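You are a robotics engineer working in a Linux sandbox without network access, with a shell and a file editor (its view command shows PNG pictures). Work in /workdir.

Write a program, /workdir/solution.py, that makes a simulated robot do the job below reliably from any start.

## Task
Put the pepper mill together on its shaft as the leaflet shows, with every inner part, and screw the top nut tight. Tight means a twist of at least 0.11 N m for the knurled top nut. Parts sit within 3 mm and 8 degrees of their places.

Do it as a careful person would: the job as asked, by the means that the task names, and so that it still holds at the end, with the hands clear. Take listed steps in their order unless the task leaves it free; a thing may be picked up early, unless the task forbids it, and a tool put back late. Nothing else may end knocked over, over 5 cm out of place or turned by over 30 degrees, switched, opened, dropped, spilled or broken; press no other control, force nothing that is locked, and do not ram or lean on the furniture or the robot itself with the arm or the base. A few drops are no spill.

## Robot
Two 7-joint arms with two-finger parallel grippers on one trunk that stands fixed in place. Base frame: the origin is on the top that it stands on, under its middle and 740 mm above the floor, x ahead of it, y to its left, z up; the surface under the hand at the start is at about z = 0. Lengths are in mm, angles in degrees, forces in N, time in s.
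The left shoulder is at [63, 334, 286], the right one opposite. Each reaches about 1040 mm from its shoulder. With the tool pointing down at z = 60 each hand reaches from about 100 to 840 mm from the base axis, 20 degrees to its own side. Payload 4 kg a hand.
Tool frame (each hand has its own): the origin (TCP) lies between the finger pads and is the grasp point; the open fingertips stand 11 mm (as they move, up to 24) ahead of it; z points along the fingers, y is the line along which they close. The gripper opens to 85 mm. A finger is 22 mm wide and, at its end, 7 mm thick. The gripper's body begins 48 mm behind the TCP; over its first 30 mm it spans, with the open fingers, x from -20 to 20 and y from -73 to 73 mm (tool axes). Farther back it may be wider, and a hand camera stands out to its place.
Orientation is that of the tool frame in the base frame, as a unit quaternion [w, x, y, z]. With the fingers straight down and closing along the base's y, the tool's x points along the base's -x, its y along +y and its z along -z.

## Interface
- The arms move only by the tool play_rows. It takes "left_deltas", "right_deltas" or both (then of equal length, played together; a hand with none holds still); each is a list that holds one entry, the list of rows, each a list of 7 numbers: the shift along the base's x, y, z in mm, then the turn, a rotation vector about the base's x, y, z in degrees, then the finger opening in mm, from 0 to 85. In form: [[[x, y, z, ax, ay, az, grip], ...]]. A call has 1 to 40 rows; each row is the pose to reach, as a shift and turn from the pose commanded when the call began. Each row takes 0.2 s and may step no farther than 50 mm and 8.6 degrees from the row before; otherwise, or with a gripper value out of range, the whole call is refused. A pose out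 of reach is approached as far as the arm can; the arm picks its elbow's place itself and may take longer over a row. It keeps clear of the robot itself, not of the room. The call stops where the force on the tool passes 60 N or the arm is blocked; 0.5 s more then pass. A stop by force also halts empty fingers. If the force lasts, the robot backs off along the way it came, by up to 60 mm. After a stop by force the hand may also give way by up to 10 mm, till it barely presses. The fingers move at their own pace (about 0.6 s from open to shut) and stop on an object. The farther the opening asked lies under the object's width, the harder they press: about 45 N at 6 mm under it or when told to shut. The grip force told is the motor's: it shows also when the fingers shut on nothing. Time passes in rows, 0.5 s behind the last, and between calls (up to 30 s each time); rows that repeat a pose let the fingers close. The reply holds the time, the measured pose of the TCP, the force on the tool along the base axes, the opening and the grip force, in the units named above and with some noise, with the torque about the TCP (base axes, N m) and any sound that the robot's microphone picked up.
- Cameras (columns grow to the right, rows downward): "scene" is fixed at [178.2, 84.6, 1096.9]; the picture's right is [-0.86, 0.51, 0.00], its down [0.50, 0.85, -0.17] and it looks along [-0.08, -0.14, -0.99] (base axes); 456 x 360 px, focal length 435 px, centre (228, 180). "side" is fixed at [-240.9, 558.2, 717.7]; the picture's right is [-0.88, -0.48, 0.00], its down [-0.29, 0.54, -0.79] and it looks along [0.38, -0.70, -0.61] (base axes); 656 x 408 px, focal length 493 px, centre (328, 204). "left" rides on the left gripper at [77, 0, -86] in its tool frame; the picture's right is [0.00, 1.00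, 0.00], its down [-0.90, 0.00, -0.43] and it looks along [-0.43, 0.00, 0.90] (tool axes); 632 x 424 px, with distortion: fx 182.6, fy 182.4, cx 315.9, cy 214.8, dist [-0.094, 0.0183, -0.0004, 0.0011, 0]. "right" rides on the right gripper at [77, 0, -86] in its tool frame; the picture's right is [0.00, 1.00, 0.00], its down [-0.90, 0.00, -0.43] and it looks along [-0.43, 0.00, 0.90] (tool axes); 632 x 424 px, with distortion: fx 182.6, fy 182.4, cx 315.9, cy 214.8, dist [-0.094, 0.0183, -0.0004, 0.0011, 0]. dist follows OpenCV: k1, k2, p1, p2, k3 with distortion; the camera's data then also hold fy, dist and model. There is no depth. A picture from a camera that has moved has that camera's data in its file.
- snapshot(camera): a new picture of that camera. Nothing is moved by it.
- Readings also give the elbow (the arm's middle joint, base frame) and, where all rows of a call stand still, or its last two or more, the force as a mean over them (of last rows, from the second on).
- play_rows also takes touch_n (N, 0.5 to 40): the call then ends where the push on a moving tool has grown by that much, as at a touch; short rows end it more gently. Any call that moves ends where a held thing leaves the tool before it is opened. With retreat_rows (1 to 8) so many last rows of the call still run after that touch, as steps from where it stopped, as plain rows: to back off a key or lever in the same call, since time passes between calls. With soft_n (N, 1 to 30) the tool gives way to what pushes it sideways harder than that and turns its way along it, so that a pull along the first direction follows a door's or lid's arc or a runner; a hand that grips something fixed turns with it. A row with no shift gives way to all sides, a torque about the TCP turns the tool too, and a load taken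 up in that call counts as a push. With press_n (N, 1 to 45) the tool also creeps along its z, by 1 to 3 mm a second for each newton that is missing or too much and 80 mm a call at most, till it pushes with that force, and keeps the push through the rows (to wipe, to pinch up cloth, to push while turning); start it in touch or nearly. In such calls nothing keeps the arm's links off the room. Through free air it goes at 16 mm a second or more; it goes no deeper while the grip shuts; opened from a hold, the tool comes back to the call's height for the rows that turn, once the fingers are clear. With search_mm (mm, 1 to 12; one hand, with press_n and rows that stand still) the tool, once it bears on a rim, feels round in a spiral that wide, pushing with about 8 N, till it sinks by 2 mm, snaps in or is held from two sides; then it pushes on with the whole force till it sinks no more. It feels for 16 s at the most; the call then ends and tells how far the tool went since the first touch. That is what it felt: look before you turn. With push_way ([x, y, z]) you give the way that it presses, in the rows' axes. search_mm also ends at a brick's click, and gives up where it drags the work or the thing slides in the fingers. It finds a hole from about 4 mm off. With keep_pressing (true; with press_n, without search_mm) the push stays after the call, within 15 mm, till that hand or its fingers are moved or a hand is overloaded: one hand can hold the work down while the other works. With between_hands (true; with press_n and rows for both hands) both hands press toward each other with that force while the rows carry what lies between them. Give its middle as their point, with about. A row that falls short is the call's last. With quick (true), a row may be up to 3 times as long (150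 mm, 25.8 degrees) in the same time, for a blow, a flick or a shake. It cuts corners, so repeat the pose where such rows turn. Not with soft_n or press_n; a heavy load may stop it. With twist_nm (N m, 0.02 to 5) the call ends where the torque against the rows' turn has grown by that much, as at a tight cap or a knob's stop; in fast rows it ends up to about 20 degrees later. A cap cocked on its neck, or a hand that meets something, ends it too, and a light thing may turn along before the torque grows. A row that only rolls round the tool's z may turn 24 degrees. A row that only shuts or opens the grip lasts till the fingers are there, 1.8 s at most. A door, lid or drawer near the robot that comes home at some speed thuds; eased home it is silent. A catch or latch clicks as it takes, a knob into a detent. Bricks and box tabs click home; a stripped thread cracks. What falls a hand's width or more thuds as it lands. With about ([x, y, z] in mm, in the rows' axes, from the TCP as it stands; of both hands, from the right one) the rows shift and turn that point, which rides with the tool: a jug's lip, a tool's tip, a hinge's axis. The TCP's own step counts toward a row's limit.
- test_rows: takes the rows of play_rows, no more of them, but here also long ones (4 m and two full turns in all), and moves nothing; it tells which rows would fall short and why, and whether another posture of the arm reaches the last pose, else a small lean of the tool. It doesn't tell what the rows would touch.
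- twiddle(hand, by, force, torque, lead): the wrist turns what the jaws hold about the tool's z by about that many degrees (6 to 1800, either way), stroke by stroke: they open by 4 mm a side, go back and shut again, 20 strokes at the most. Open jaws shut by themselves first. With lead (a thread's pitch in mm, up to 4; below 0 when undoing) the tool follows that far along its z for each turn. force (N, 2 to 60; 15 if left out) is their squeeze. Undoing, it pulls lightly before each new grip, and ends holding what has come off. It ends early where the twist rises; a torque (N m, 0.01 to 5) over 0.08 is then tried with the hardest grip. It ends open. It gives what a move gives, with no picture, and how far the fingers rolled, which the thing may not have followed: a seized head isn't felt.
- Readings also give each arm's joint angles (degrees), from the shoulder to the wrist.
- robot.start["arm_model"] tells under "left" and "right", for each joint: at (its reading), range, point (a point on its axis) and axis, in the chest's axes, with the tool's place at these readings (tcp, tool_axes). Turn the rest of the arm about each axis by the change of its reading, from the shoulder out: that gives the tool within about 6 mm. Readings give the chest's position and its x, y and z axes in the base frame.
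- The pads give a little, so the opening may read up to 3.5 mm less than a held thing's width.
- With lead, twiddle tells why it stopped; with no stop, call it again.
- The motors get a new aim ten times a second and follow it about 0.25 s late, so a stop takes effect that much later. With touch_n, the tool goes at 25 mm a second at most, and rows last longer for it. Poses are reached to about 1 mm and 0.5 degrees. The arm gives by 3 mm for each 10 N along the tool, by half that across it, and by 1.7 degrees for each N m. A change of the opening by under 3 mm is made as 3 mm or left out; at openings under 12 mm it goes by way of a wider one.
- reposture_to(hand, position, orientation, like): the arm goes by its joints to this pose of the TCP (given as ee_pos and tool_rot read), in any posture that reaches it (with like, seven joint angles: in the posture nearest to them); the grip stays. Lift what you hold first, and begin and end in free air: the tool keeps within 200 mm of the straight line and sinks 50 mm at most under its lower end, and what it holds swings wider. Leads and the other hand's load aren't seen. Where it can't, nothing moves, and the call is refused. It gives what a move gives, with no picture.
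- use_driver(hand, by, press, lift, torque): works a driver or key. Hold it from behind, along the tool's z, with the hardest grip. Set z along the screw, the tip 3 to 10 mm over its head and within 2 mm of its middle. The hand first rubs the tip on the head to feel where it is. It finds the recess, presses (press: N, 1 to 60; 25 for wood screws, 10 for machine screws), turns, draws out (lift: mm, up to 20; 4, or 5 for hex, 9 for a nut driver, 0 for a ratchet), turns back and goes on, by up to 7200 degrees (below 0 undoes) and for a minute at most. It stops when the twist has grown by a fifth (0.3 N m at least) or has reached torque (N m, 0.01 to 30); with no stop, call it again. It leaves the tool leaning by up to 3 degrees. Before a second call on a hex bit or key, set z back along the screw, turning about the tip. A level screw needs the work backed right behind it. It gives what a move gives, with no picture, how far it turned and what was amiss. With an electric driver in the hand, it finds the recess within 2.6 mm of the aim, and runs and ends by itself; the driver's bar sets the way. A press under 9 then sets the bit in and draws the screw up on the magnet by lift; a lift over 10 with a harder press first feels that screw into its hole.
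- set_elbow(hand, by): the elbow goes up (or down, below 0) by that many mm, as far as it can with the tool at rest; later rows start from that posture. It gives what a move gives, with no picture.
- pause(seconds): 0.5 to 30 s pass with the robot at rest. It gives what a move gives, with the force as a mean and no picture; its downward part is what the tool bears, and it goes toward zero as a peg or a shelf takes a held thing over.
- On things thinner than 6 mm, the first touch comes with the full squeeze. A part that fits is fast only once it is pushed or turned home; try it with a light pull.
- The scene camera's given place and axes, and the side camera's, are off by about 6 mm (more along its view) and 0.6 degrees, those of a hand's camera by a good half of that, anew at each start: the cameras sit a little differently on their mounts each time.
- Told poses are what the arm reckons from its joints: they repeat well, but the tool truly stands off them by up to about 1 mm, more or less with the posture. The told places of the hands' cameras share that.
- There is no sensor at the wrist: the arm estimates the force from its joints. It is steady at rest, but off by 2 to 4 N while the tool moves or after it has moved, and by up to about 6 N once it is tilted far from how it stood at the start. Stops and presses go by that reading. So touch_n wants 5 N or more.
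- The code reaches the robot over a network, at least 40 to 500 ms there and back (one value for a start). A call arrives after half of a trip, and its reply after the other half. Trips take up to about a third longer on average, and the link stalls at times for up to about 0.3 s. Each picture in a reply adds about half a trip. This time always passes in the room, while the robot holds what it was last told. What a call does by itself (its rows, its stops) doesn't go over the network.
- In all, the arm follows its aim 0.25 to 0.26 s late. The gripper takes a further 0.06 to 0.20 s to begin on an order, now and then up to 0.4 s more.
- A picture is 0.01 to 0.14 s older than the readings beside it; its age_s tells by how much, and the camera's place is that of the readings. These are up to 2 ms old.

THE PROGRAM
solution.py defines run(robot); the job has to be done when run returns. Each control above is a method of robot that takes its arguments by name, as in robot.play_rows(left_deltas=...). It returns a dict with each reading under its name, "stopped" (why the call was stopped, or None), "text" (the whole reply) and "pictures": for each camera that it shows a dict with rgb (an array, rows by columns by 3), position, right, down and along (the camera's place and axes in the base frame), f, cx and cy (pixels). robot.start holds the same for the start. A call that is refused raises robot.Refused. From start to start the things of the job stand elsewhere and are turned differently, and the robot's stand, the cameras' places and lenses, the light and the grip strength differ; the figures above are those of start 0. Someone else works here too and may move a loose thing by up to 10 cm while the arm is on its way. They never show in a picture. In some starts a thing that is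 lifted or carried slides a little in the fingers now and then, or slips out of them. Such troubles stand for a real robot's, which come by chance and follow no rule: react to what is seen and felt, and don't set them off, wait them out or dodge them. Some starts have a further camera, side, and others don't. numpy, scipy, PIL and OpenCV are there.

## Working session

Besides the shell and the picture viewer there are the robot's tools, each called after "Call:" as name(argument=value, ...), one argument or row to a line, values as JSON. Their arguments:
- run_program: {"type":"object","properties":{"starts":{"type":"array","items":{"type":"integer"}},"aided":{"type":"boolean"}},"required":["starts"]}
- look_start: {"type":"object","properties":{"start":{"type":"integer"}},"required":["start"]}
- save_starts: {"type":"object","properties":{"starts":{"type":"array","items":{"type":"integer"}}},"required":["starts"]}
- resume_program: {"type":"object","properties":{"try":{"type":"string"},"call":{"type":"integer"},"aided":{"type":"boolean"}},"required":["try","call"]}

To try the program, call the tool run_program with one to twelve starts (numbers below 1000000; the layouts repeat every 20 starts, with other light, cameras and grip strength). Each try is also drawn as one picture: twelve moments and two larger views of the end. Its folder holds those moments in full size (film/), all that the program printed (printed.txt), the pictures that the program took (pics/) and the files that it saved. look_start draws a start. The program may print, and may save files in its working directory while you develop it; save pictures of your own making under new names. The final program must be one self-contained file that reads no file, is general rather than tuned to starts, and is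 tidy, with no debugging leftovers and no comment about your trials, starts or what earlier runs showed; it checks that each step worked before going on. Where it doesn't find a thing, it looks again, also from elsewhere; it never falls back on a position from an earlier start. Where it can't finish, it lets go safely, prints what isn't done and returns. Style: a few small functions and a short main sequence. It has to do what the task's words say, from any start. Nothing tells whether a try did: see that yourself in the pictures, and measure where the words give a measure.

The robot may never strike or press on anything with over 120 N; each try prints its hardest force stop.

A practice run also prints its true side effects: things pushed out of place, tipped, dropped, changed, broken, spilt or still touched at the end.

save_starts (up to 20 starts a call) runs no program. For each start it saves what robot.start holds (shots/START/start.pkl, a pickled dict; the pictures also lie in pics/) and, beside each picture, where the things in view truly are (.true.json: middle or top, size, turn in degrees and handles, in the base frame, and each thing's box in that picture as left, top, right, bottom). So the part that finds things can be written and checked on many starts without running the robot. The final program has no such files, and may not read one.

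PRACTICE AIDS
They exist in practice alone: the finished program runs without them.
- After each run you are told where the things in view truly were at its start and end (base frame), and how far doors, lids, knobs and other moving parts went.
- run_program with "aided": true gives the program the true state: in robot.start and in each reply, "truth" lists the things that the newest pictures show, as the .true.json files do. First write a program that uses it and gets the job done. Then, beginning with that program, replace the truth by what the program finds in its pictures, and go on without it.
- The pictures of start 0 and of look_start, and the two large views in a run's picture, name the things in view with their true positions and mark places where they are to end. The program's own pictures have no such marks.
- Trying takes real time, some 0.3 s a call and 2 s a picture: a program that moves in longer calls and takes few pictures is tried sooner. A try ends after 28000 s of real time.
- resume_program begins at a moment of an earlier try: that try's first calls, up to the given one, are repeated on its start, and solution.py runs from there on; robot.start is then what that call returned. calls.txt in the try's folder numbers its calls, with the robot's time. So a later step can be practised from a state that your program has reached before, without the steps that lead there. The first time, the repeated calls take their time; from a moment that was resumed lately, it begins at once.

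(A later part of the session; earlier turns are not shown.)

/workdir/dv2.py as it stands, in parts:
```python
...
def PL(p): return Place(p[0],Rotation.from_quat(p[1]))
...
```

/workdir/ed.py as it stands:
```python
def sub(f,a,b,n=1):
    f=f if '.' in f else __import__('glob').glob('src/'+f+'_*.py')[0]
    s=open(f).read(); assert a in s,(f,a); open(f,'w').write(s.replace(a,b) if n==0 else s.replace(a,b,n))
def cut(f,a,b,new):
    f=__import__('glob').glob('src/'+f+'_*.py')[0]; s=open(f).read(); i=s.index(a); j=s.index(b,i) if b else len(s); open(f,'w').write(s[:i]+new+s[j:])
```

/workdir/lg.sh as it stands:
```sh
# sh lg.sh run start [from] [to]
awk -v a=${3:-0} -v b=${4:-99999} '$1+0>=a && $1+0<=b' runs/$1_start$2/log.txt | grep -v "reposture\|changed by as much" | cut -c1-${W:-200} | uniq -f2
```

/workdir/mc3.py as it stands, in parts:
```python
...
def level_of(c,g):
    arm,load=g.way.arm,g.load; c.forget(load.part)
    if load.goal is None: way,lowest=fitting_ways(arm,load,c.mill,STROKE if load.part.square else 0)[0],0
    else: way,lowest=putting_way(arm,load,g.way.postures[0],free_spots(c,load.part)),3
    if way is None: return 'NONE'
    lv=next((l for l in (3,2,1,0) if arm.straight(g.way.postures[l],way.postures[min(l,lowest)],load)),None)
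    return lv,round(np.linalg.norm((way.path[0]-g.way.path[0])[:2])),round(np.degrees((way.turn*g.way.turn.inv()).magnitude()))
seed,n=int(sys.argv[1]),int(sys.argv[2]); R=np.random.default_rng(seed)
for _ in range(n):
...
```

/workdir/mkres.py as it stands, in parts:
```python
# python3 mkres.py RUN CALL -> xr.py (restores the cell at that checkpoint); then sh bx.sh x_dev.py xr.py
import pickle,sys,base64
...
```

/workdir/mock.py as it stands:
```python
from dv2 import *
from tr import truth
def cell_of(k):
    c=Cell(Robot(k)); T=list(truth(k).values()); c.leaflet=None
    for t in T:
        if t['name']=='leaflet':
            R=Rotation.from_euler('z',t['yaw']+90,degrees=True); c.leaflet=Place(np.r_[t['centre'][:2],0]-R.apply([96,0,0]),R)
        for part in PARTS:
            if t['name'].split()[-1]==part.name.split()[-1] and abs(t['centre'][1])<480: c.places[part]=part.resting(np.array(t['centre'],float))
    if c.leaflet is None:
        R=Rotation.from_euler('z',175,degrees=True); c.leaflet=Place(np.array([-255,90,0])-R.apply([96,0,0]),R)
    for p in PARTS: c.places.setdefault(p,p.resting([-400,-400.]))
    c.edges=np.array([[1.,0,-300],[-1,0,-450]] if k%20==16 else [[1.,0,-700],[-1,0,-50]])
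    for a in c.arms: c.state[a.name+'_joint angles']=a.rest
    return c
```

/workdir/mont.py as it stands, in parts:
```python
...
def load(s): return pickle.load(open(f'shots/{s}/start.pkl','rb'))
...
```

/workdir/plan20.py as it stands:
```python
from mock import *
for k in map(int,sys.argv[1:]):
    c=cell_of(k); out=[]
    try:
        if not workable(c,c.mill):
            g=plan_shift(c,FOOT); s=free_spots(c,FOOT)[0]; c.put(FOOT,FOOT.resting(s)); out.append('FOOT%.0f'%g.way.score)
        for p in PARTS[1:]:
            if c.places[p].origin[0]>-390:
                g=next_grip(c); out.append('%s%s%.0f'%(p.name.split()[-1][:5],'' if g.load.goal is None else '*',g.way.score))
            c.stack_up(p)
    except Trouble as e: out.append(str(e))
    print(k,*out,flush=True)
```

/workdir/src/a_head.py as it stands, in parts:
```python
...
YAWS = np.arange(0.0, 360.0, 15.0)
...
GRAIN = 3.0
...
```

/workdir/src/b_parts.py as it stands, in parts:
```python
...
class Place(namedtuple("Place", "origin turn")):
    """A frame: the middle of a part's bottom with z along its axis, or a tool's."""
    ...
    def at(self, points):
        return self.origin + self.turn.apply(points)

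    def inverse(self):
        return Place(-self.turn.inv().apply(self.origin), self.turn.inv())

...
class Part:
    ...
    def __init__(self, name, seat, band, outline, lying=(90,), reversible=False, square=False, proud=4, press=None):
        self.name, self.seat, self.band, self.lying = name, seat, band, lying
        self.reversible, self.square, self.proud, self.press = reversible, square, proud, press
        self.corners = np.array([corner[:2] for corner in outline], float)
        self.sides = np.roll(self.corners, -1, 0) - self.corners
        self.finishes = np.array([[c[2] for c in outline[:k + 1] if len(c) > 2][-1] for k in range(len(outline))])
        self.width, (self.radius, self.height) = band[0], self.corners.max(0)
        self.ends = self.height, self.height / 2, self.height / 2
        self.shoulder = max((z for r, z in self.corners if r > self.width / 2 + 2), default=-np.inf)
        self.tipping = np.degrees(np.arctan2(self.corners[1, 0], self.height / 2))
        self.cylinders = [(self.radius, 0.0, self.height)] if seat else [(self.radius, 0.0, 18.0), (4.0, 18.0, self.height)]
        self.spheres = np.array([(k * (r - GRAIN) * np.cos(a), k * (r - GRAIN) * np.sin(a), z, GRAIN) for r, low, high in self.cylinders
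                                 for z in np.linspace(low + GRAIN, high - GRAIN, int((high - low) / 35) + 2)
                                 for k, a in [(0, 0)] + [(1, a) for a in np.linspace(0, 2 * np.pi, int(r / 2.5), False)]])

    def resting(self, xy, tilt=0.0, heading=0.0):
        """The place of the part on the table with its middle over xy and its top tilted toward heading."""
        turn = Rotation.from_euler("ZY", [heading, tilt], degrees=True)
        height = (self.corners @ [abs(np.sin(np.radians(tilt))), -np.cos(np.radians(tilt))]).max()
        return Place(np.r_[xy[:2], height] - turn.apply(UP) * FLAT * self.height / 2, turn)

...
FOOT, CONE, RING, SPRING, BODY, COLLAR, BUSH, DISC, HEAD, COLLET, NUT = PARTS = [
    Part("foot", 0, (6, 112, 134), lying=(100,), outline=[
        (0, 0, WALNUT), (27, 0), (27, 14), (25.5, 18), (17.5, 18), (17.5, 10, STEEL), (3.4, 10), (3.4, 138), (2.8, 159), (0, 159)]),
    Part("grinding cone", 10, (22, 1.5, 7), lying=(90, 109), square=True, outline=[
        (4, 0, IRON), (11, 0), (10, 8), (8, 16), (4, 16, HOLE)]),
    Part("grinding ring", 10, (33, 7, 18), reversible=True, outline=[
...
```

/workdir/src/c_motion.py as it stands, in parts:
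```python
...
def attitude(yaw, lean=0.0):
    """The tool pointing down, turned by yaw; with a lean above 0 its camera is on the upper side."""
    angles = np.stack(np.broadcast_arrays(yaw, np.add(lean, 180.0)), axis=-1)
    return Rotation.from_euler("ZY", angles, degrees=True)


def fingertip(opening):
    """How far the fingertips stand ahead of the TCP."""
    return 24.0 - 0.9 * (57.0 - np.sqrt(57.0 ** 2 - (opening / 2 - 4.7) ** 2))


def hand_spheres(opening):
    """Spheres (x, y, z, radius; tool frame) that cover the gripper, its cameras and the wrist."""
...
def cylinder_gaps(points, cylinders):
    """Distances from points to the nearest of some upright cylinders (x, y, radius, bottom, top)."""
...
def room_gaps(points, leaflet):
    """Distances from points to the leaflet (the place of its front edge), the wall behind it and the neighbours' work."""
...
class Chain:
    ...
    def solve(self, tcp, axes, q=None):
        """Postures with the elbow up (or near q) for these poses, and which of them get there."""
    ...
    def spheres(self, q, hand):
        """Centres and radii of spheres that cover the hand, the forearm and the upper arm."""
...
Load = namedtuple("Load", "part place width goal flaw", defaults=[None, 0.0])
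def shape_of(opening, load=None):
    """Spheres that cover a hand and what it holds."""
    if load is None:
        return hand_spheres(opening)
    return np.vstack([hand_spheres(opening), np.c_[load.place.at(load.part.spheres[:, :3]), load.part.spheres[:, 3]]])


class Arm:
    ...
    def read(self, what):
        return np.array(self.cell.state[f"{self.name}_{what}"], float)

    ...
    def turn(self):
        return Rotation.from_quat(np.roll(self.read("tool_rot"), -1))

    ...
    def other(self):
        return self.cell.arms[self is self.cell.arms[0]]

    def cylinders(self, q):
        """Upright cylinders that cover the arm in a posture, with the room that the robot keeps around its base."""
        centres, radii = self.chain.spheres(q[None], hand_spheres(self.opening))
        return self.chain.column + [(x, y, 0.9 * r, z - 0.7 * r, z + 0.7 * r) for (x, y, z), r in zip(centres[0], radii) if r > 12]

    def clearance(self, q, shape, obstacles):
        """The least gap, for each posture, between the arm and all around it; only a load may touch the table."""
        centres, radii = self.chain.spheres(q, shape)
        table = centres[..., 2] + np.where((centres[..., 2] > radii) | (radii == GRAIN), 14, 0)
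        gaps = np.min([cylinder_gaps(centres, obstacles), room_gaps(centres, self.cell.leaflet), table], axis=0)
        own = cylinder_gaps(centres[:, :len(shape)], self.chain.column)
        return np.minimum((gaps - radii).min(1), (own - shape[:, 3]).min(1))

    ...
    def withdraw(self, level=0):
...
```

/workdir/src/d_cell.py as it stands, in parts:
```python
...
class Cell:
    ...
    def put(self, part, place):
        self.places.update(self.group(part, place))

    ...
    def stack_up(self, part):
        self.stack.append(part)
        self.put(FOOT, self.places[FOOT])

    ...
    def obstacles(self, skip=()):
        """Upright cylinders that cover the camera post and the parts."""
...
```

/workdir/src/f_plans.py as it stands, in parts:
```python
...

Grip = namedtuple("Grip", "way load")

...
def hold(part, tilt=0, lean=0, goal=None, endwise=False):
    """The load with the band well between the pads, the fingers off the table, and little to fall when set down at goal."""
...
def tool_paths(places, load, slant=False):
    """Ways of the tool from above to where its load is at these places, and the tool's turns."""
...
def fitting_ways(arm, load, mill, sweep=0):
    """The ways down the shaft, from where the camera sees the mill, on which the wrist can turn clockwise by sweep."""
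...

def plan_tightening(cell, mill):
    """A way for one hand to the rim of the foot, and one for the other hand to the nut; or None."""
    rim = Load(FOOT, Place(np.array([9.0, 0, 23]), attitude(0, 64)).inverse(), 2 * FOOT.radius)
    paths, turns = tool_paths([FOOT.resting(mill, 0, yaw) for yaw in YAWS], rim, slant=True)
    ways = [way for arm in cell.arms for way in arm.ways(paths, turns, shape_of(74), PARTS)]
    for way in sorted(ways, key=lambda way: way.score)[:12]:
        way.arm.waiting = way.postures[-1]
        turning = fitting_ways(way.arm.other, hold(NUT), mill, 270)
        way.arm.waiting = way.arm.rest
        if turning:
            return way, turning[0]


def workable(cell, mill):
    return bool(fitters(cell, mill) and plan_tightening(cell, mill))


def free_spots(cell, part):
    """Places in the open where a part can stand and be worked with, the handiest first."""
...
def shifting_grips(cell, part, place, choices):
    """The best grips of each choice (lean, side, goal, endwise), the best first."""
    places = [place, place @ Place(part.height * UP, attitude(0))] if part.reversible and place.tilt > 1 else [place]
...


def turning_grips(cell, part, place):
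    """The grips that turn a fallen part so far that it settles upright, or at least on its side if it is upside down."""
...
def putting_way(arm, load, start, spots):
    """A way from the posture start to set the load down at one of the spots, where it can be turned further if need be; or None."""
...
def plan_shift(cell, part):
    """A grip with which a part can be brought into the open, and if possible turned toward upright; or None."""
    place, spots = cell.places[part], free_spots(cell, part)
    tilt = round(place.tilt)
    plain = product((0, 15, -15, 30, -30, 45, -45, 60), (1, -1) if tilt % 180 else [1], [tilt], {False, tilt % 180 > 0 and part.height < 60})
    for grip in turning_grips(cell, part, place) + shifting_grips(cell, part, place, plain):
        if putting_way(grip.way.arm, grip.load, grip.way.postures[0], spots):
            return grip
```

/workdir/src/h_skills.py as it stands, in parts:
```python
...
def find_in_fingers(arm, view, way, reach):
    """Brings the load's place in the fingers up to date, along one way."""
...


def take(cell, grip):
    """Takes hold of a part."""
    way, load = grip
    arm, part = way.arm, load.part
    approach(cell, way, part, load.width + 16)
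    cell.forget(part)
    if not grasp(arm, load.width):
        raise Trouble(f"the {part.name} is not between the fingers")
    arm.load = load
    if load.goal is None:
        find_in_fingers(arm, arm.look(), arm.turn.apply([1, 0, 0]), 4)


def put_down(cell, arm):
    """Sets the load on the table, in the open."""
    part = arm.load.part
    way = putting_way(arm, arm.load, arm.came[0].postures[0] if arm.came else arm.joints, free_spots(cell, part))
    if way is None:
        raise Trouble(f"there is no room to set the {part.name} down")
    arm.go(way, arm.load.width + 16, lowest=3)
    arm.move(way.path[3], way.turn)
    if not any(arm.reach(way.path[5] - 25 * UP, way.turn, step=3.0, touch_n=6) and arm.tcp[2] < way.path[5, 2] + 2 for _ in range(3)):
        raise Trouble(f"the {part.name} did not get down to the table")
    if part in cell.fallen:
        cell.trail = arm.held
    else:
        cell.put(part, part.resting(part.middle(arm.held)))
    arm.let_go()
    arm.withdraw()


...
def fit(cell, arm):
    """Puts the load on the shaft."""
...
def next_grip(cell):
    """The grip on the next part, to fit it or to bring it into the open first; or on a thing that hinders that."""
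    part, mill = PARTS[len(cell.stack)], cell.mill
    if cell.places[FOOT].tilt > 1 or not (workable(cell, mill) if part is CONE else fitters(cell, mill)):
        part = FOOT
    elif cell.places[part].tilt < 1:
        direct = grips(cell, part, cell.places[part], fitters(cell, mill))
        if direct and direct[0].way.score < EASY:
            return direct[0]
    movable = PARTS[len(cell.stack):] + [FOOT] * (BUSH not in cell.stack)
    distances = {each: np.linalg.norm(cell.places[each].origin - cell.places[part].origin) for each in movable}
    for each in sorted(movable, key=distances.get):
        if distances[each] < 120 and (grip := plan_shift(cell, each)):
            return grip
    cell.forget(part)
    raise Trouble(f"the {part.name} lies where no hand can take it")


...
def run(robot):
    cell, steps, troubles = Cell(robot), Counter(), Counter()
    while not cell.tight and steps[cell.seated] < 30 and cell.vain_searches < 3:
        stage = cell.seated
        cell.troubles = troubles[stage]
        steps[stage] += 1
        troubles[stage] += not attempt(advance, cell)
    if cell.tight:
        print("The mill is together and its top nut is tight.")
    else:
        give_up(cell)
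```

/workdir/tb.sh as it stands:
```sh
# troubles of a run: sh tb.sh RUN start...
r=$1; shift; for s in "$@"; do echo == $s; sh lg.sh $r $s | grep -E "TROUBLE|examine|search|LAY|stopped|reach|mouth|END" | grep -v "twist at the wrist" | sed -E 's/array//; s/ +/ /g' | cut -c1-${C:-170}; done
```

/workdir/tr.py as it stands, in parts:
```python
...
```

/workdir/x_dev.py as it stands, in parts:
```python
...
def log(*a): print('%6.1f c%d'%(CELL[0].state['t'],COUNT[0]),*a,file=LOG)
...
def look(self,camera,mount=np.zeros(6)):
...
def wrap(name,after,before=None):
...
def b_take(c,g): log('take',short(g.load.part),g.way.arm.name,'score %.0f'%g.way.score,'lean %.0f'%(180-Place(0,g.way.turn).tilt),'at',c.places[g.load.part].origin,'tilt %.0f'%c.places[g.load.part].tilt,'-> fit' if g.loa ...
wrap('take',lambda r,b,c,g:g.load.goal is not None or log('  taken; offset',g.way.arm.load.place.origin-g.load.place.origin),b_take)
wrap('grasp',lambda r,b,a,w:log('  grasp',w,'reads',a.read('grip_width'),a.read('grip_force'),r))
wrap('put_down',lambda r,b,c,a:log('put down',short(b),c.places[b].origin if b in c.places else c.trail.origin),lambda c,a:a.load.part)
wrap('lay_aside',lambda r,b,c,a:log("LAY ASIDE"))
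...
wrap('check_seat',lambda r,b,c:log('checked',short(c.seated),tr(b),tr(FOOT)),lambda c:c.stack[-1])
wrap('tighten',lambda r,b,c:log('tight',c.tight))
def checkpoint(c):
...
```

```bash
cd /workdir; for s in 64 56; do sh lg.sh 035 $s | grep -E "take|grasp|carry|in hand|put down" | sed -E 's/ +/ /g; s/ at \[[^]]*\]//; s/true-believed.*//; s/score.*tilt 0//' | cut -c1-60 | head -34 | tr '\n' '|'; echo; done; for r in 034 035; do for f in runs/${r}_*/log.txt; do echo -n "$(basename $(dirname $f)): "; grep "in hand" $f | sed -E 's/.*slid ([-0-9.]+).*/\1/' | tr '\n' ' '; echo; done; done; C=200 sh tb.sh 035 55 48 | uniq -f2 | head
```

```text
 112.4 c43 take cone right  -> fit| 149.7 c55 grasp 22 reads 21.8 29.7 True| 149.7 c56 taken; offset [ 0.2 -0. 0. ]| 149.7 c56 carry from level 1| 156.3 c60 in hand: slid -0.5 | 222.6 c93 take ring right  -> fit| 235.9 c101 grasp 33 reads 33.1 37.0 True| 235.9 c102 taken; offset [-0.7 0. 0. ]| 235.9 c102 carry from level 3| 241.7 c106 in hand: slid -0.2 | 258.3 c115 take spring right  -> put 0 flaw 0.4| 277.9 c125 grasp 13 reads 13.3 26.8 True| 277.9 c125 carry from level 3| 295.6 c131 put down spring [245. -15.3 0. ]| 295.6 c131 take spring right  -> fit| 310.1 c139 grasp 13 reads 13.3 27.7 True| 310.1 c140 taken; offset [0. 0. 0.]| 310.1 c140 carry from level 1| 316.2 c144 in hand: slid -2.0 | 332.6 c153 take body right  -> fit| 346.4 c162 grasp 33 reads 33.5 37.0 True| 346.4 c163 taken; offset [-0.5 0. 0. ]| 346.4 c163 carry from level 0| 348.8 c164 carry by route| 352.5 c167 in hand: slid 0.5 | 396.2 c185 take collar right  -> fit| 419.3 c199 grasp 51 reads 51.5 37.4 True| 419.3 c200 taken; offset [ 0.5 -0. 0. ]| 419.3 c200 carry from level 1| 425.7 c204 in hand: slid 0.2 | 454.7 c218 take bush left  -> fit| 482.1 c230 grasp 32 reads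 32.8 37.5 True| 482.1 c231 taken; offset [-0.3 -0. 0. ]| 482.1 c231 carry from level 0|
 109.9 c42 take cone left  -> put 0 flaw 6.0| 155.2 c53 grasp 22 reads 22.0 42.4 True| 155.2 c53 carry from level 0| 159.9 c54 carry by route| 176.4 c59 put down cone [170.1 -90.3 0. ]| 176.4 c59 take cone left  -> fit| 191.2 c69 grasp 22 reads 22.0 41.9 True| 191.2 c70 taken; offset [-0.6 -0. 0. ]| 191.2 c70 carry from level 0| 197.5 c74 in hand: slid -0.4 | 213.7 c83 take ring left  -> put 0 flaw 0.3| 234.4 c94 grasp 33 reads 34.0 42.6 True| 234.4 c94 carry from level 0| 239.1 c95 carry by route| 256.4 c100 put down ring [170.6 -89.9 0. ]| 256.4 c100 take ring left  -> fit| 268.5 c108 grasp 33 reads 34.0 35.3 True| 268.5 c109 taken; offset [0.5 0. 0. ]| 268.5 c109 carry from level 0| 274.7 c113 in hand: slid 0.2 | 293.9 c124 take spring right  -> fit| 324.1 c137 grasp 13 reads 13.2 31.6 True| 324.1 c138 taken; offset [-0.2 0. 0. ]| 324.1 c138 carry from level 1| 330.3 c142 in hand: slid 2.3 | 350.0 c153 take body right  -> fit| 365.6 c163 grasp 33 reads 34.0 41.8 True| 365.6 c164 taken; offset [ 0.5 -0. 0. ]| 365.6 c164 carry from level 2| 371.7 c168 in hand: slid 0.5 | 423.9 c187 take collar left  -> fit| 440.1 c197 grasp 51 reads 51.6 42.0 True| 440.1 c198 taken; offset [ 0.2 -0. 0. ]| 440.1 c198 carry from level 1|
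034_start40: 2.0 1.8 -0.4 1.7 0.7 1.0 0.3 0.9 -0.5 -0.1 
034_start43: -1.2 -0.7 2.0 -0.9 -0.9 0.8 0.1 1.4 0.3 -0.5 
034_start44: 0.3 -0.1 0.0 0.5 0.6 -0.5 1.1 0.2 
034_start45: 0.4 -0.7 -0.4 0.0 0.2 -0.1 0.0 -1.2 0.5 0.5 
034_start46: -0.9 0.3 0.5 0.4 -2.0 -0.8 -0.7 -0.5 -0.7 0.7 
034_start50: -0.6 -0.2 -0.6 -0.7 -0.6 -0.4 0.0 -0.2 -0.3 1.0 
034_start53: -1.2 -0.3 1.9 -0.3 0.4 0.5 0.6 -0.3 -0.3 0.3 
034_start58: 0.1 0.6 1.9 -0.1 0.5 0.5 0.7 1.1 -0.2 -0.6 
035_start41: -1.8 1.3 -0.2 1.5 1.1 1.1 -0.4 1.0 0.4 -0.6 
035_start42: -0.1 1.0 -1.5 0.2 -0.1 0.0 0.2 0.1 -0.3 6.2 
035_start47: -1.5 -0.2 -0.2 -1.1 -0.1 0.3 -0.5 0.1 -0.5 -1.5 
035_start48: -1.5 -0.2 -1.0 2.9 1.3 0.0 -1.9 1.2 0.0 0.2 
035_start52: -0.2 -0.8 0.3 1.1 -0.4 0.0 -0.6 -0.3 0.5 1.2 
035_start55: 0.8 0.2 0.7 1.1 0.8 0.5 -1.0 0.4 1.2 -1.8 
035_start56: -0.4 0.2 2.3 0.5 -0.4 0.5 -0.5 -0.6 -0.1 -4.4 -1.5 
035_start64: -0.5 -0.2 -2.0 0.5 0.2 0.9 0.8 0.8 0.1 -0.3 
== 55
 839.8 c407 TROUBLE in tighten : there is no room to hold the foot
 848.5 c409 END cpu 36
== 48
 874.5 c381 TROUBLE in advance : the top nut lies where no hand can take it
 874.5 c381 search ['top nut'] [ 100.1 -254.7 0. ]
 891.3 c389 examine nut [ 98.8 -255.2 0. ] tilt 0 -> (([ 98.8, -255.2, 9. ]), 0, 0) q -0.54 [nut true [ 100. -254. 9.] z0 tilt 0 yaw 49]
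 944.3 c407 search ['top nut'] [245.5 -0.3 0.4]
 972.2 c418 examine nut [244.7 -0.2 0. ] tilt 0 -> (([244.6, 0.5, 9. ]), 0, 0) q 1.33 [nut true [245. 1. 9.] z0 tilt 0 yaw 50]
1294.9 c497 END cpu 52
```

```bash
cd /workdir && cat > t.py <<'E'
from mock import *
c=cell_of(15)
ck=pickle.load(open('runs/035_start55/ck.pkl','rb')); D=ck[max(ck)]; c.leaflet=PL(D['leaflet']); print(c.leaflet.origin, D['places'][0][0])
for p in PARTS[1:]: c.stack_up(p)
for mill in ([211,62,0.],[216,62,0.],[200,62,0.],[230,62,0.]):
    mill=np.array(mill); c.put(FOOT,FOOT.resting(mill))
    rim = Load(FOOT, Place(np.array([9.0, 0, 23]), attitude(0, 64)).inverse(), 2 * FOOT.radius)
    paths, turns = tool_paths([FOOT.resting(mill, 0, yaw) for yaw in YAWS], rim, slant=True)
    ways = sorted([way for arm in c.arms for way in arm.ways(paths, turns, shape_of(74), PARTS)],key=lambda w:w.score)
    print(mill,bool(plan_tightening(c,mill)))
    for way in ways[:12]:
        way.arm.waiting=way.postures[-1]; o=way.arm.other
        ws=fitting_ways(o,hold(NUT),mill)
        print('  ',way.arm.name,round(way.score),way.postures[-1].round().astype(int).tolist(),sorted((round(o.side*w.postures[-1][6]),round(w.score)) for w in ws if w.score>30),len(ws))
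        way.arm.waiting=way.arm.rest
E
python3 t.py | cut -c1-230; python3 - <<'E'
import pickle,glob
for f in glob.glob('/workdir/runs/035_start64/calls.txt'): print(open(f).read()[-600:])
E
```

```text
[387. 126.   0.] [216.19  61.6    0.  ]
[211.  62.   0.] True
   right 15 [23, 64, -3, 125, 90, -61, 10] [] 21
[216.  62.   0.] False
[200.  62.   0.] True
   right 15 [24, 65, -3, 127, 88, -61, 13] [] 21
[230.  62.   0.] True
   right 15 [22, 67, -3, 135, 71, -66, 24] [] 21
   left 16 [-5, 69, -3, 139, 92, -56, 32] [] 22
974.0 s play_rows
463 975.2 s play_rows
464 1053.8 s twiddle
465 1055.0 s play_rows
466 1056.2 s play_rows
467 1057.5 s play_rows
468 1058.7 s play_rows
469 1070.0 s twiddle
470 1071.2 s play_rows
471 1082.4 s twiddle
472 1083.6 s play_rows
473 1085.1 s play_rows
474 1086.8 s play_rows
475 1087.8 s play_rows
476 1089.6 s play_rows
477 1091.1 s play_rows
478 1095.7 s play_rows
479 1097.4 s play_rows
480 1100.2 s play_rows
481 1102.0 s play_rows
482 1105.2 s reposture_to
483 1107.8 s reposture_to
484 1110.3 s reposture_to
485 1112.8 s reposture_to
486 1115.2 s reposture_to
487 1115.3 s snapshot
```

```bash
cd /workdir && cat > t.py <<'E'
from mock import *
c=cell_of(15)
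for p in PARTS[1:]: c.stack_up(p)
Y=np.arange(0,360,7.5)
print('tip',fingertip(54))
for mill in ([216,62,0.],[130,140,0.],[300,-100,0.]):
  mill=np.array(mill); c.put(FOOT,FOOT.resting(mill)); print(mill)
  for lean,off in ((64,[9.,0,23]),(75,[9.,0,19]),(-46,[-11.,0,23])):
    rim = Load(FOOT, Place(np.array(off), attitude(0, lean)).inverse(), 54)
    paths, turns = tool_paths([FOOT.resting(mill, 0, yaw) for yaw in Y], rim, slant=True)
    for arm in c.arms:
        obst=c.obstacles(PARTS)+arm.other.cylinders(arm.other.rest); s=np.array(['#']*len(Y)); q=None
        for k in range(6):
            q0=q; q,r=arm.chain.solve(paths[:,k],turns.as_matrix(),q); cen,rad=arm.chain.spheres(q,shape_of(74))
            for ch,bad in (('7',np.abs(q[:,6])>=160),('4',~r&(q[:,3]>141)),('6',~r&(np.abs(q[:,5])>110)),('r',~r),('L',(room_gaps(cen,c.leaflet)-rad).min(1)<0),('t',(cen[...,2]-rad).min(1)<0),('o',(cylinder_gaps(cen,obst)-rad).min(1)<0),('b',arm.clearance(q,shape_of(74),obst)<0)):
                s[(s=='#')&bad]=ch
        print('  ',lean,arm.name[0],''.join(s))
    h=hand_spheres(74); P=rim.place.inverse().at(h[:,:3]); print('   gap to stack %.1f'%(cylinder_gaps(P,[(0,0,26,0,135),(0,0,12,135,175)])-h[:,3]).min(),'table %.1f'%(P[:,2]-h[:,3]).min())
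E
python3 t.py; python3 -c "
import pickle;print(pickle.load(open('/workdir/shots/0/start.pkl','rb'))['arm_model']['left']['range'])"
```

```text
tip 19.91106967650701
[216.  62.   0.]
   64 l LLL777777#4444477744444o7ooooo77oo6677777777776L
   64 r L666666667666666666oooooooooo4444444444#7777LLLL
   gap to stack 11.0 table 7.7
   75 l 6LLLL7777tt44447774444tt777ooooo6666666777666666
   75 r 66666666rrr666666666ooooooooo4444444444ttt77LLL6
   gap to stack 11.0 table -16.2
   -46 l ooooooo#################LLL######44444444444444o
   -46 r ooooo4444444444#########LLL6666666666666oooo#ooo
   gap to stack 5.4 table 6.1
[130. 140.   0.]
   64 l 777777777777777777777777777777777777777777777777
   64 r LL6666666666666666666oooooooooo444444444##777LLL
   gap to stack 11.0 table 7.7
   75 l 777777777777777777777777777777777777777777777777
   75 r L6666rrrrrrrrrrrrr6666ooooooooo444444444ttt77LLL
   gap to stack 11.0 table -16.2
   -46 l oooooooooooo##################444444444444444444
   -46 r oooooooo4444444#############666666666666666ooooo
   gap to stack 5.4 table 6.1
[ 300. -100.    0.]
   64 l 66LLLLLLLL##44444444oooooooooo66666666rrrrr66666
   64 r 66777777776666777777oooo444444744444##7777LLLLL6
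   gap to stack 11.0 table 7.7
   75 l 666LLLLLLLLt444444444oooooooo6666rrrrrrrrrrrrrrr
   75 r 6666677666666667o77777ooo44444744444LLL777LLL666
   gap to stack 11.0 table -16.2
   -46 l ####oooo66666666666666666LLLLLLL#####4444444##o#
   -46 r 4444444444444#######LLLLLLLLLLLL##############o#
   gap to stack 5.4 table 6.1
[[-175.0, 175.0], [-126.0, 126.0], [-175.0, 175.0], [2.0, 145.0], [-175.0, 175.0], [-117.0, 117.0], [-175.0, 175.0]]
```

```bash
cd /workdir && python3 - <<'E'
from ed import *
cut('f','def plan_tightening(','def workable(','''def plan_tightening(cell, mill):
    """A way for one hand to the rim of the foot, with its camera above or below, and one for the other hand to the nut; or None."""
    ways = []
    for short, lean, cost in ((9.0, 64, 0), (-11.0, -46, 5)):
        rim = Load(FOOT, Place(np.array([short, 0, 23]), attitude(0, lean)).inverse(), 2 * FOOT.radius)
        paths, turns = tool_paths([FOOT.resting(mill, 0, yaw) for yaw in YAWS], rim, slant=True)
        ways += [way for arm in cell.arms for way in arm.ways(paths, turns, shape_of(74), PARTS, cost)]
    for way in sorted(ways, key=lambda way: way.score):
        way.arm.waiting = way.postures[-1]
        turning = fitting_ways(way.arm.other, hold(NUT), mill, 270)
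        way.arm.waiting = way.arm.rest
        if turning:
            return way, turning[0]


''')
sub('f','''Grip = namedtuple("Grip", "way load")''','''# A grip is a way to a part, the load that it then is, and the way to where it is set down if it is not to be fitted.
Grip = namedtuple("Grip", "way load onward", defaults=[None])''')
sub('f','''        if putting_way(grip.way.arm, grip.load, grip.way.postures[0], spots):
            return grip''','''        if onward := putting_way(grip.way.arm, grip.load, grip.way.postures[0], spots):
            return grip._replace(onward=onward)''')
sub('h','''    """Takes hold of a part."""
    way, load = grip
''','''    """Takes a part, and carries it on to the shaft or to another place on the table."""
    way, load, onward = grip
''')
sub('h','''    if load.goal is None:
        find_in_fingers(arm, arm.look(), arm.turn.apply([1, 0, 0]), 4)
''','''    if onward:
        put_down(cell, arm, onward)
    else:
        find_in_fingers(arm, arm.look(), arm.turn.apply([1, 0, 0]), 4)
        fit(cell, arm)
''')
sub('h','''def put_down(cell, arm):''','''def put_down(cell, arm, way=None):''')
sub('h','''    way = putting_way(arm, arm.load, arm.came[0].postures[0] if arm.came else arm.joints, free_spots(cell, part))
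''','''    if way is None:
        arm.withdraw()
        way = putting_way(arm, arm.load, arm.joints, free_spots(cell, part))
''')
sub('h',"steps[cell.seated] < 30 and cell.vain_searches < 3","steps[cell.seated] < 30 and troubles[cell.seated] < 12 and cell.vain_searches < 3")
sub('x_dev.py',"wrap('put_down',lambda r,b,c,a:log('put down',short(b),c.places[b].origin if b in c.places else c.trail.origin),lambda c,a:a.load.part)","wrap('put_down',lambda r,b,c,*a:log('put down',short(b),c.places[b].origin if b in c.places else c.trail.origin),lambda c,a,*w:a.load.part)")
sub('x_dev.py',"lambda r,b,c,g:g.load.goal is not None or log('  taken; offset',g.way.arm.load.place.origin-g.load.place.origin)","lambda r,b,c,g:0")
sub('x_dev.py',"wrap('tighten',","wrap('approach',lambda r,b,c,w,p,o:o==74 and log('  holder',w.arm.name,'lean',round(w.turn.apply([1,0,0])[2],2),'score %.0f'%w.score,w.arm.tcp-c.mill,w.arm.read('wrist_force')))\nwrap('tighten',")
E
cat > t.py <<'E'
from mock import *
c=cell_of(8); p=NUT
for q in PARTS[1:10]: c.stack_up(q)
pl=c.places[p]; print(pl.origin,c.mill)
for lean in (0,15,-15,30,-30,45,-45,60):
    load=hold(p,0,lean,0)
    if not load: print(lean,None); continue
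    paths,turns=tool_paths([p.resting(pl.origin,0,y) for y in YAWS],load,slant=True); shape=shape_of(load.width+16,load)
    for arm in c.arms:
        oth=arm.other.cylinders(arm.other.rest); obst=c.obstacles([p]); s=np.array(['#']*24); q=None
        for k in range(6):
            q,r=arm.chain.solve(paths[:,k],turns.as_matrix(),q); cen,rad=arm.chain.spheres(q,shape)
            for ch,bad in (('7',np.abs(q[:,6])>=160),('4',~r&(q[:,3]>141)),('6',~r&(np.abs(q[:,5])>110)),('r',~r),('L',(room_gaps(cen,c.leaflet)-rad).min(1)<0),('t',(cen[...,2]-rad).min(1)<0),('o',(cylinder_gaps(cen,obst)-rad).min(1)<0),('c',(cylinder_gaps(cen,oth[:2])-rad).min(1)<0),('a',(cylinder_gaps(cen,oth)-rad).min(1)<0),('b',arm.clearance(q,shape,obst)<0)):
                s[(s=='#')&bad]=ch
        print(lean,arm.name[0],''.join(s),[round(w.score) for w in arm.ways(paths,turns,shape,[p])])
E
python3 t.py
```

```text
[ 100. -254.    0.] [ 192. -182.    0.]
0 l ccccccccccccccccc777cccc []
0 r 444777444444444444444444 []
15 l ccccccccccccccccc777cccc []
15 r b7777777bbb44444744444bb []
-15 l cccccccccccccccccc77cccc []
-15 r 4444444444bbbbbbbbbbbbb4 []
30 l coooooccccooocc66677666c []
30 r 777777777777777777777777 []
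-30 l occ66666666coooooo7cccoo []
-30 r b44444444bbb4ooooo444bbb []
45 l ooooo7#ooooooo6666766666 [112]
45 r 777777777777777777777777 []
-45 l oo6666666666ooooootooooo [108]
-45 r br44444bbbbbooooootooobb [107]
60 l oooooo4oooooo66rrrrrrrr6 []
60 r 777777777777777777777777 []
```

```bash
cd /workdir && python3 - <<'E'
from ed import *
cut('f','def plan_tightening(','def workable(','''def rim_grips(cell, mill, skip):
    """The grips on the rim of the foot, with the hand's camera above or below, the best first."""
    found = []
    for short, lean, cost in ((9.0, 64, 0), (-11.0, -46, 5)):
        load = Load(FOOT, Place(np.array([short, 0, 23]), attitude(0, lean)).inverse(), 2 * FOOT.radius, 0)
        paths, turns = tool_paths([FOOT.resting(mill, 0, yaw) for yaw in YAWS], load, slant=True)
        found += [Grip(way, load) for arm in cell.arms for way in arm.ways(paths, turns, shape_of(74), skip, cost)]
    return sorted(found, key=lambda grip: grip.way.score)


def plan_tightening(cell, mill):
    """A way for one hand to the rim of the foot, and one for the other hand to the nut; or None."""
    for way, _, _ in rim_grips(cell, mill, PARTS):
        way.arm.waiting = way.postures[-1]
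        turning = fitting_ways(way.arm.other, hold(NUT), mill, 270)
        way.arm.waiting = way.arm.rest
        if turning:
            return way, turning[0]


''')
sub('f','''    for grip in turning_grips(cell, part, place) + shifting_grips(cell, part, place, plain):
''','''    for grip in (rim_grips(cell, place.origin, cell.stack) if part is FOOT and BODY in cell.stack and not tilt else
                 turning_grips(cell, part, place) + shifting_grips(cell, part, place, plain)):
''')
sub('h',"[FOOT] * (BUSH not in cell.stack)","[FOOT]")
sub('h',"distances[each] < 120","distances[each] < 150")
sub('b','''        self.spheres = np.array([(k * (r - GRAIN) * np.cos(a), k * (r - GRAIN) * np.sin(a), z, GRAIN) for r, low, high in self.cylinders
                                 for z in np.linspace(low + GRAIN, high - GRAIN, int((high - low) / 35) + 2)
                                 for k, a in [(0, 0)] + [(1, a) for a in np.linspace(0, 2 * np.pi, int(r / 2.5), False)]])
''','''        rim = np.r_[0, (self.radius - GRAIN) * np.exp(2j * np.pi * np.linspace(0, 1, int(self.radius / 2.5), False))]
        levels = np.linspace(GRAIN, self.height - GRAIN, int(self.height / 35) + 2)
        self.spheres = np.array([(point.real, point.imag, z, GRAIN) for z in levels for point in rim])
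''')
E
cat > t.py <<'E'
from mock import *
c=cell_of(8); p=NUT
for q in PARTS[1:10]: c.stack_up(q)
c.put(FOOT,FOOT.resting([180,-195.])); t=time.time()
g=next_grip(c); print(g.load.part.name,g.way.score,g.way.arm.name,g.way.turn.apply([1,0,0]),g.onward.path[-1],g.onward.score,time.time()-t)
E
python3 t.py; export OMP_NUM_THREADS=1; python3 plan20.py 0 1 2 3 4 5 6 7 8 9 > p0.txt & python3 plan20.py 10 11 12 13 14 15 16 17 18 19 > p1.txt; wait; cat p0.txt p1.txt | sed -E 's/ [a-z]+(1[0-9]|2[0-9])\b//g'
```

```text
foot 15.258180440265944 left [-0.11 -0.42  0.9 ] [234.5    7.79  35.  ] 10.633089306031938 5.7264404296875
0 cone*24 body*19 colla*27 head*16
1 cone*19 sprin*16 bush*23 colle*18
2 FOOT20 colla*24 head*17 colle*30
3 sprin*26 colla*27 head*26 colle*32
4 sprin*17 disc*29 nut*26
5 disc*24 head*24 nut*24
6 head*20
7 ring*17 colle*25
8 cone*73 disc*17 head*16 nut*124
9 FOOT64 disc*25
10 ring*17 colla*24 nut*17
11 cone*31 colle*28 nut*24
12 body*20 bush*17 nut*24
13 colla*31 nut*30
14 FOOT16 sprin*28
15 disc*29 head*22
16 cone*81 ring*26 disc33 colle*21 nut*26
17 FOOT17 colla*28
18 bush*20 head*17 nut*28
19 cone*32 body*40 bush*23
```

```bash
cd /workdir && ls && wc -l src/* && cat bx.sh
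```

```text
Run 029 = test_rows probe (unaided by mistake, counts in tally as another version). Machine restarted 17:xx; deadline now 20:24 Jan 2
POLE leans back: x=-0.265(z-90), r15. Robot's own check needs ~+22mm at arm bases.
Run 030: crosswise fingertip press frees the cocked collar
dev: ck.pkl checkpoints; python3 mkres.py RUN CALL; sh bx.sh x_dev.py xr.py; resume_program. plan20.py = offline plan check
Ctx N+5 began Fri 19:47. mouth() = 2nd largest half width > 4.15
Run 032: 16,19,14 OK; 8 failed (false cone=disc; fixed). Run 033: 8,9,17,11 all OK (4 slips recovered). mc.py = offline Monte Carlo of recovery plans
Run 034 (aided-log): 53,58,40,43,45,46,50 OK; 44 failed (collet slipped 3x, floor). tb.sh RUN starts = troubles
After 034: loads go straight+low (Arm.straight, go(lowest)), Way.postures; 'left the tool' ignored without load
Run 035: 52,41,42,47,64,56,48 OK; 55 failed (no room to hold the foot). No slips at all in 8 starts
a.png
att.py
build_exp.sh
bx.sh
c1.py
c2.py
cal0.py
dat.py
dsc.py
dv.py
dv2.py
e3.py
e4.py
e5.py
e6.py
ed.py
ev.py
exp1.py
exp2.py
fitc.py
kin0.py
lab.py
lg.sh
lib0.py
mc.py
mc1.txt
mc2.txt
mc3.py
mk.py
mkres.py
mock.py
mont.py
old
p0.txt
p1.txt
pics
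plan20.py
runs
s16.txt
s3.txt
set.pkl
shots
sm.sh
smoke.py
solution.py
src
start0
t.py
tb.sh
tr.py
v
vis.py
x1.py
x2.py
x3.py
x4.py
x5.py
x6.py
x7.py
x8.py
x9.py
x_dev.py
x_truth.py
   49 src/a_head.py
  106 src/b_parts.py
  354 src/c_motion.py
   95 src/d_cell.py
  199 src/e_eyes.py
  158 src/f_plans.py
  238 src/g_finding.py
  303 src/h_skills.py
 1502 total
cat src/a_head.py src/b_parts.py src/c_motion.py src/d_cell.py src/e_eyes.py src/f_plans.py src/g_finding.py $(ls src/h_*.py 2>/dev/null) "$@" > solution.py; python3 -c "import ast;ast.parse(open('solution.py').read())"
```

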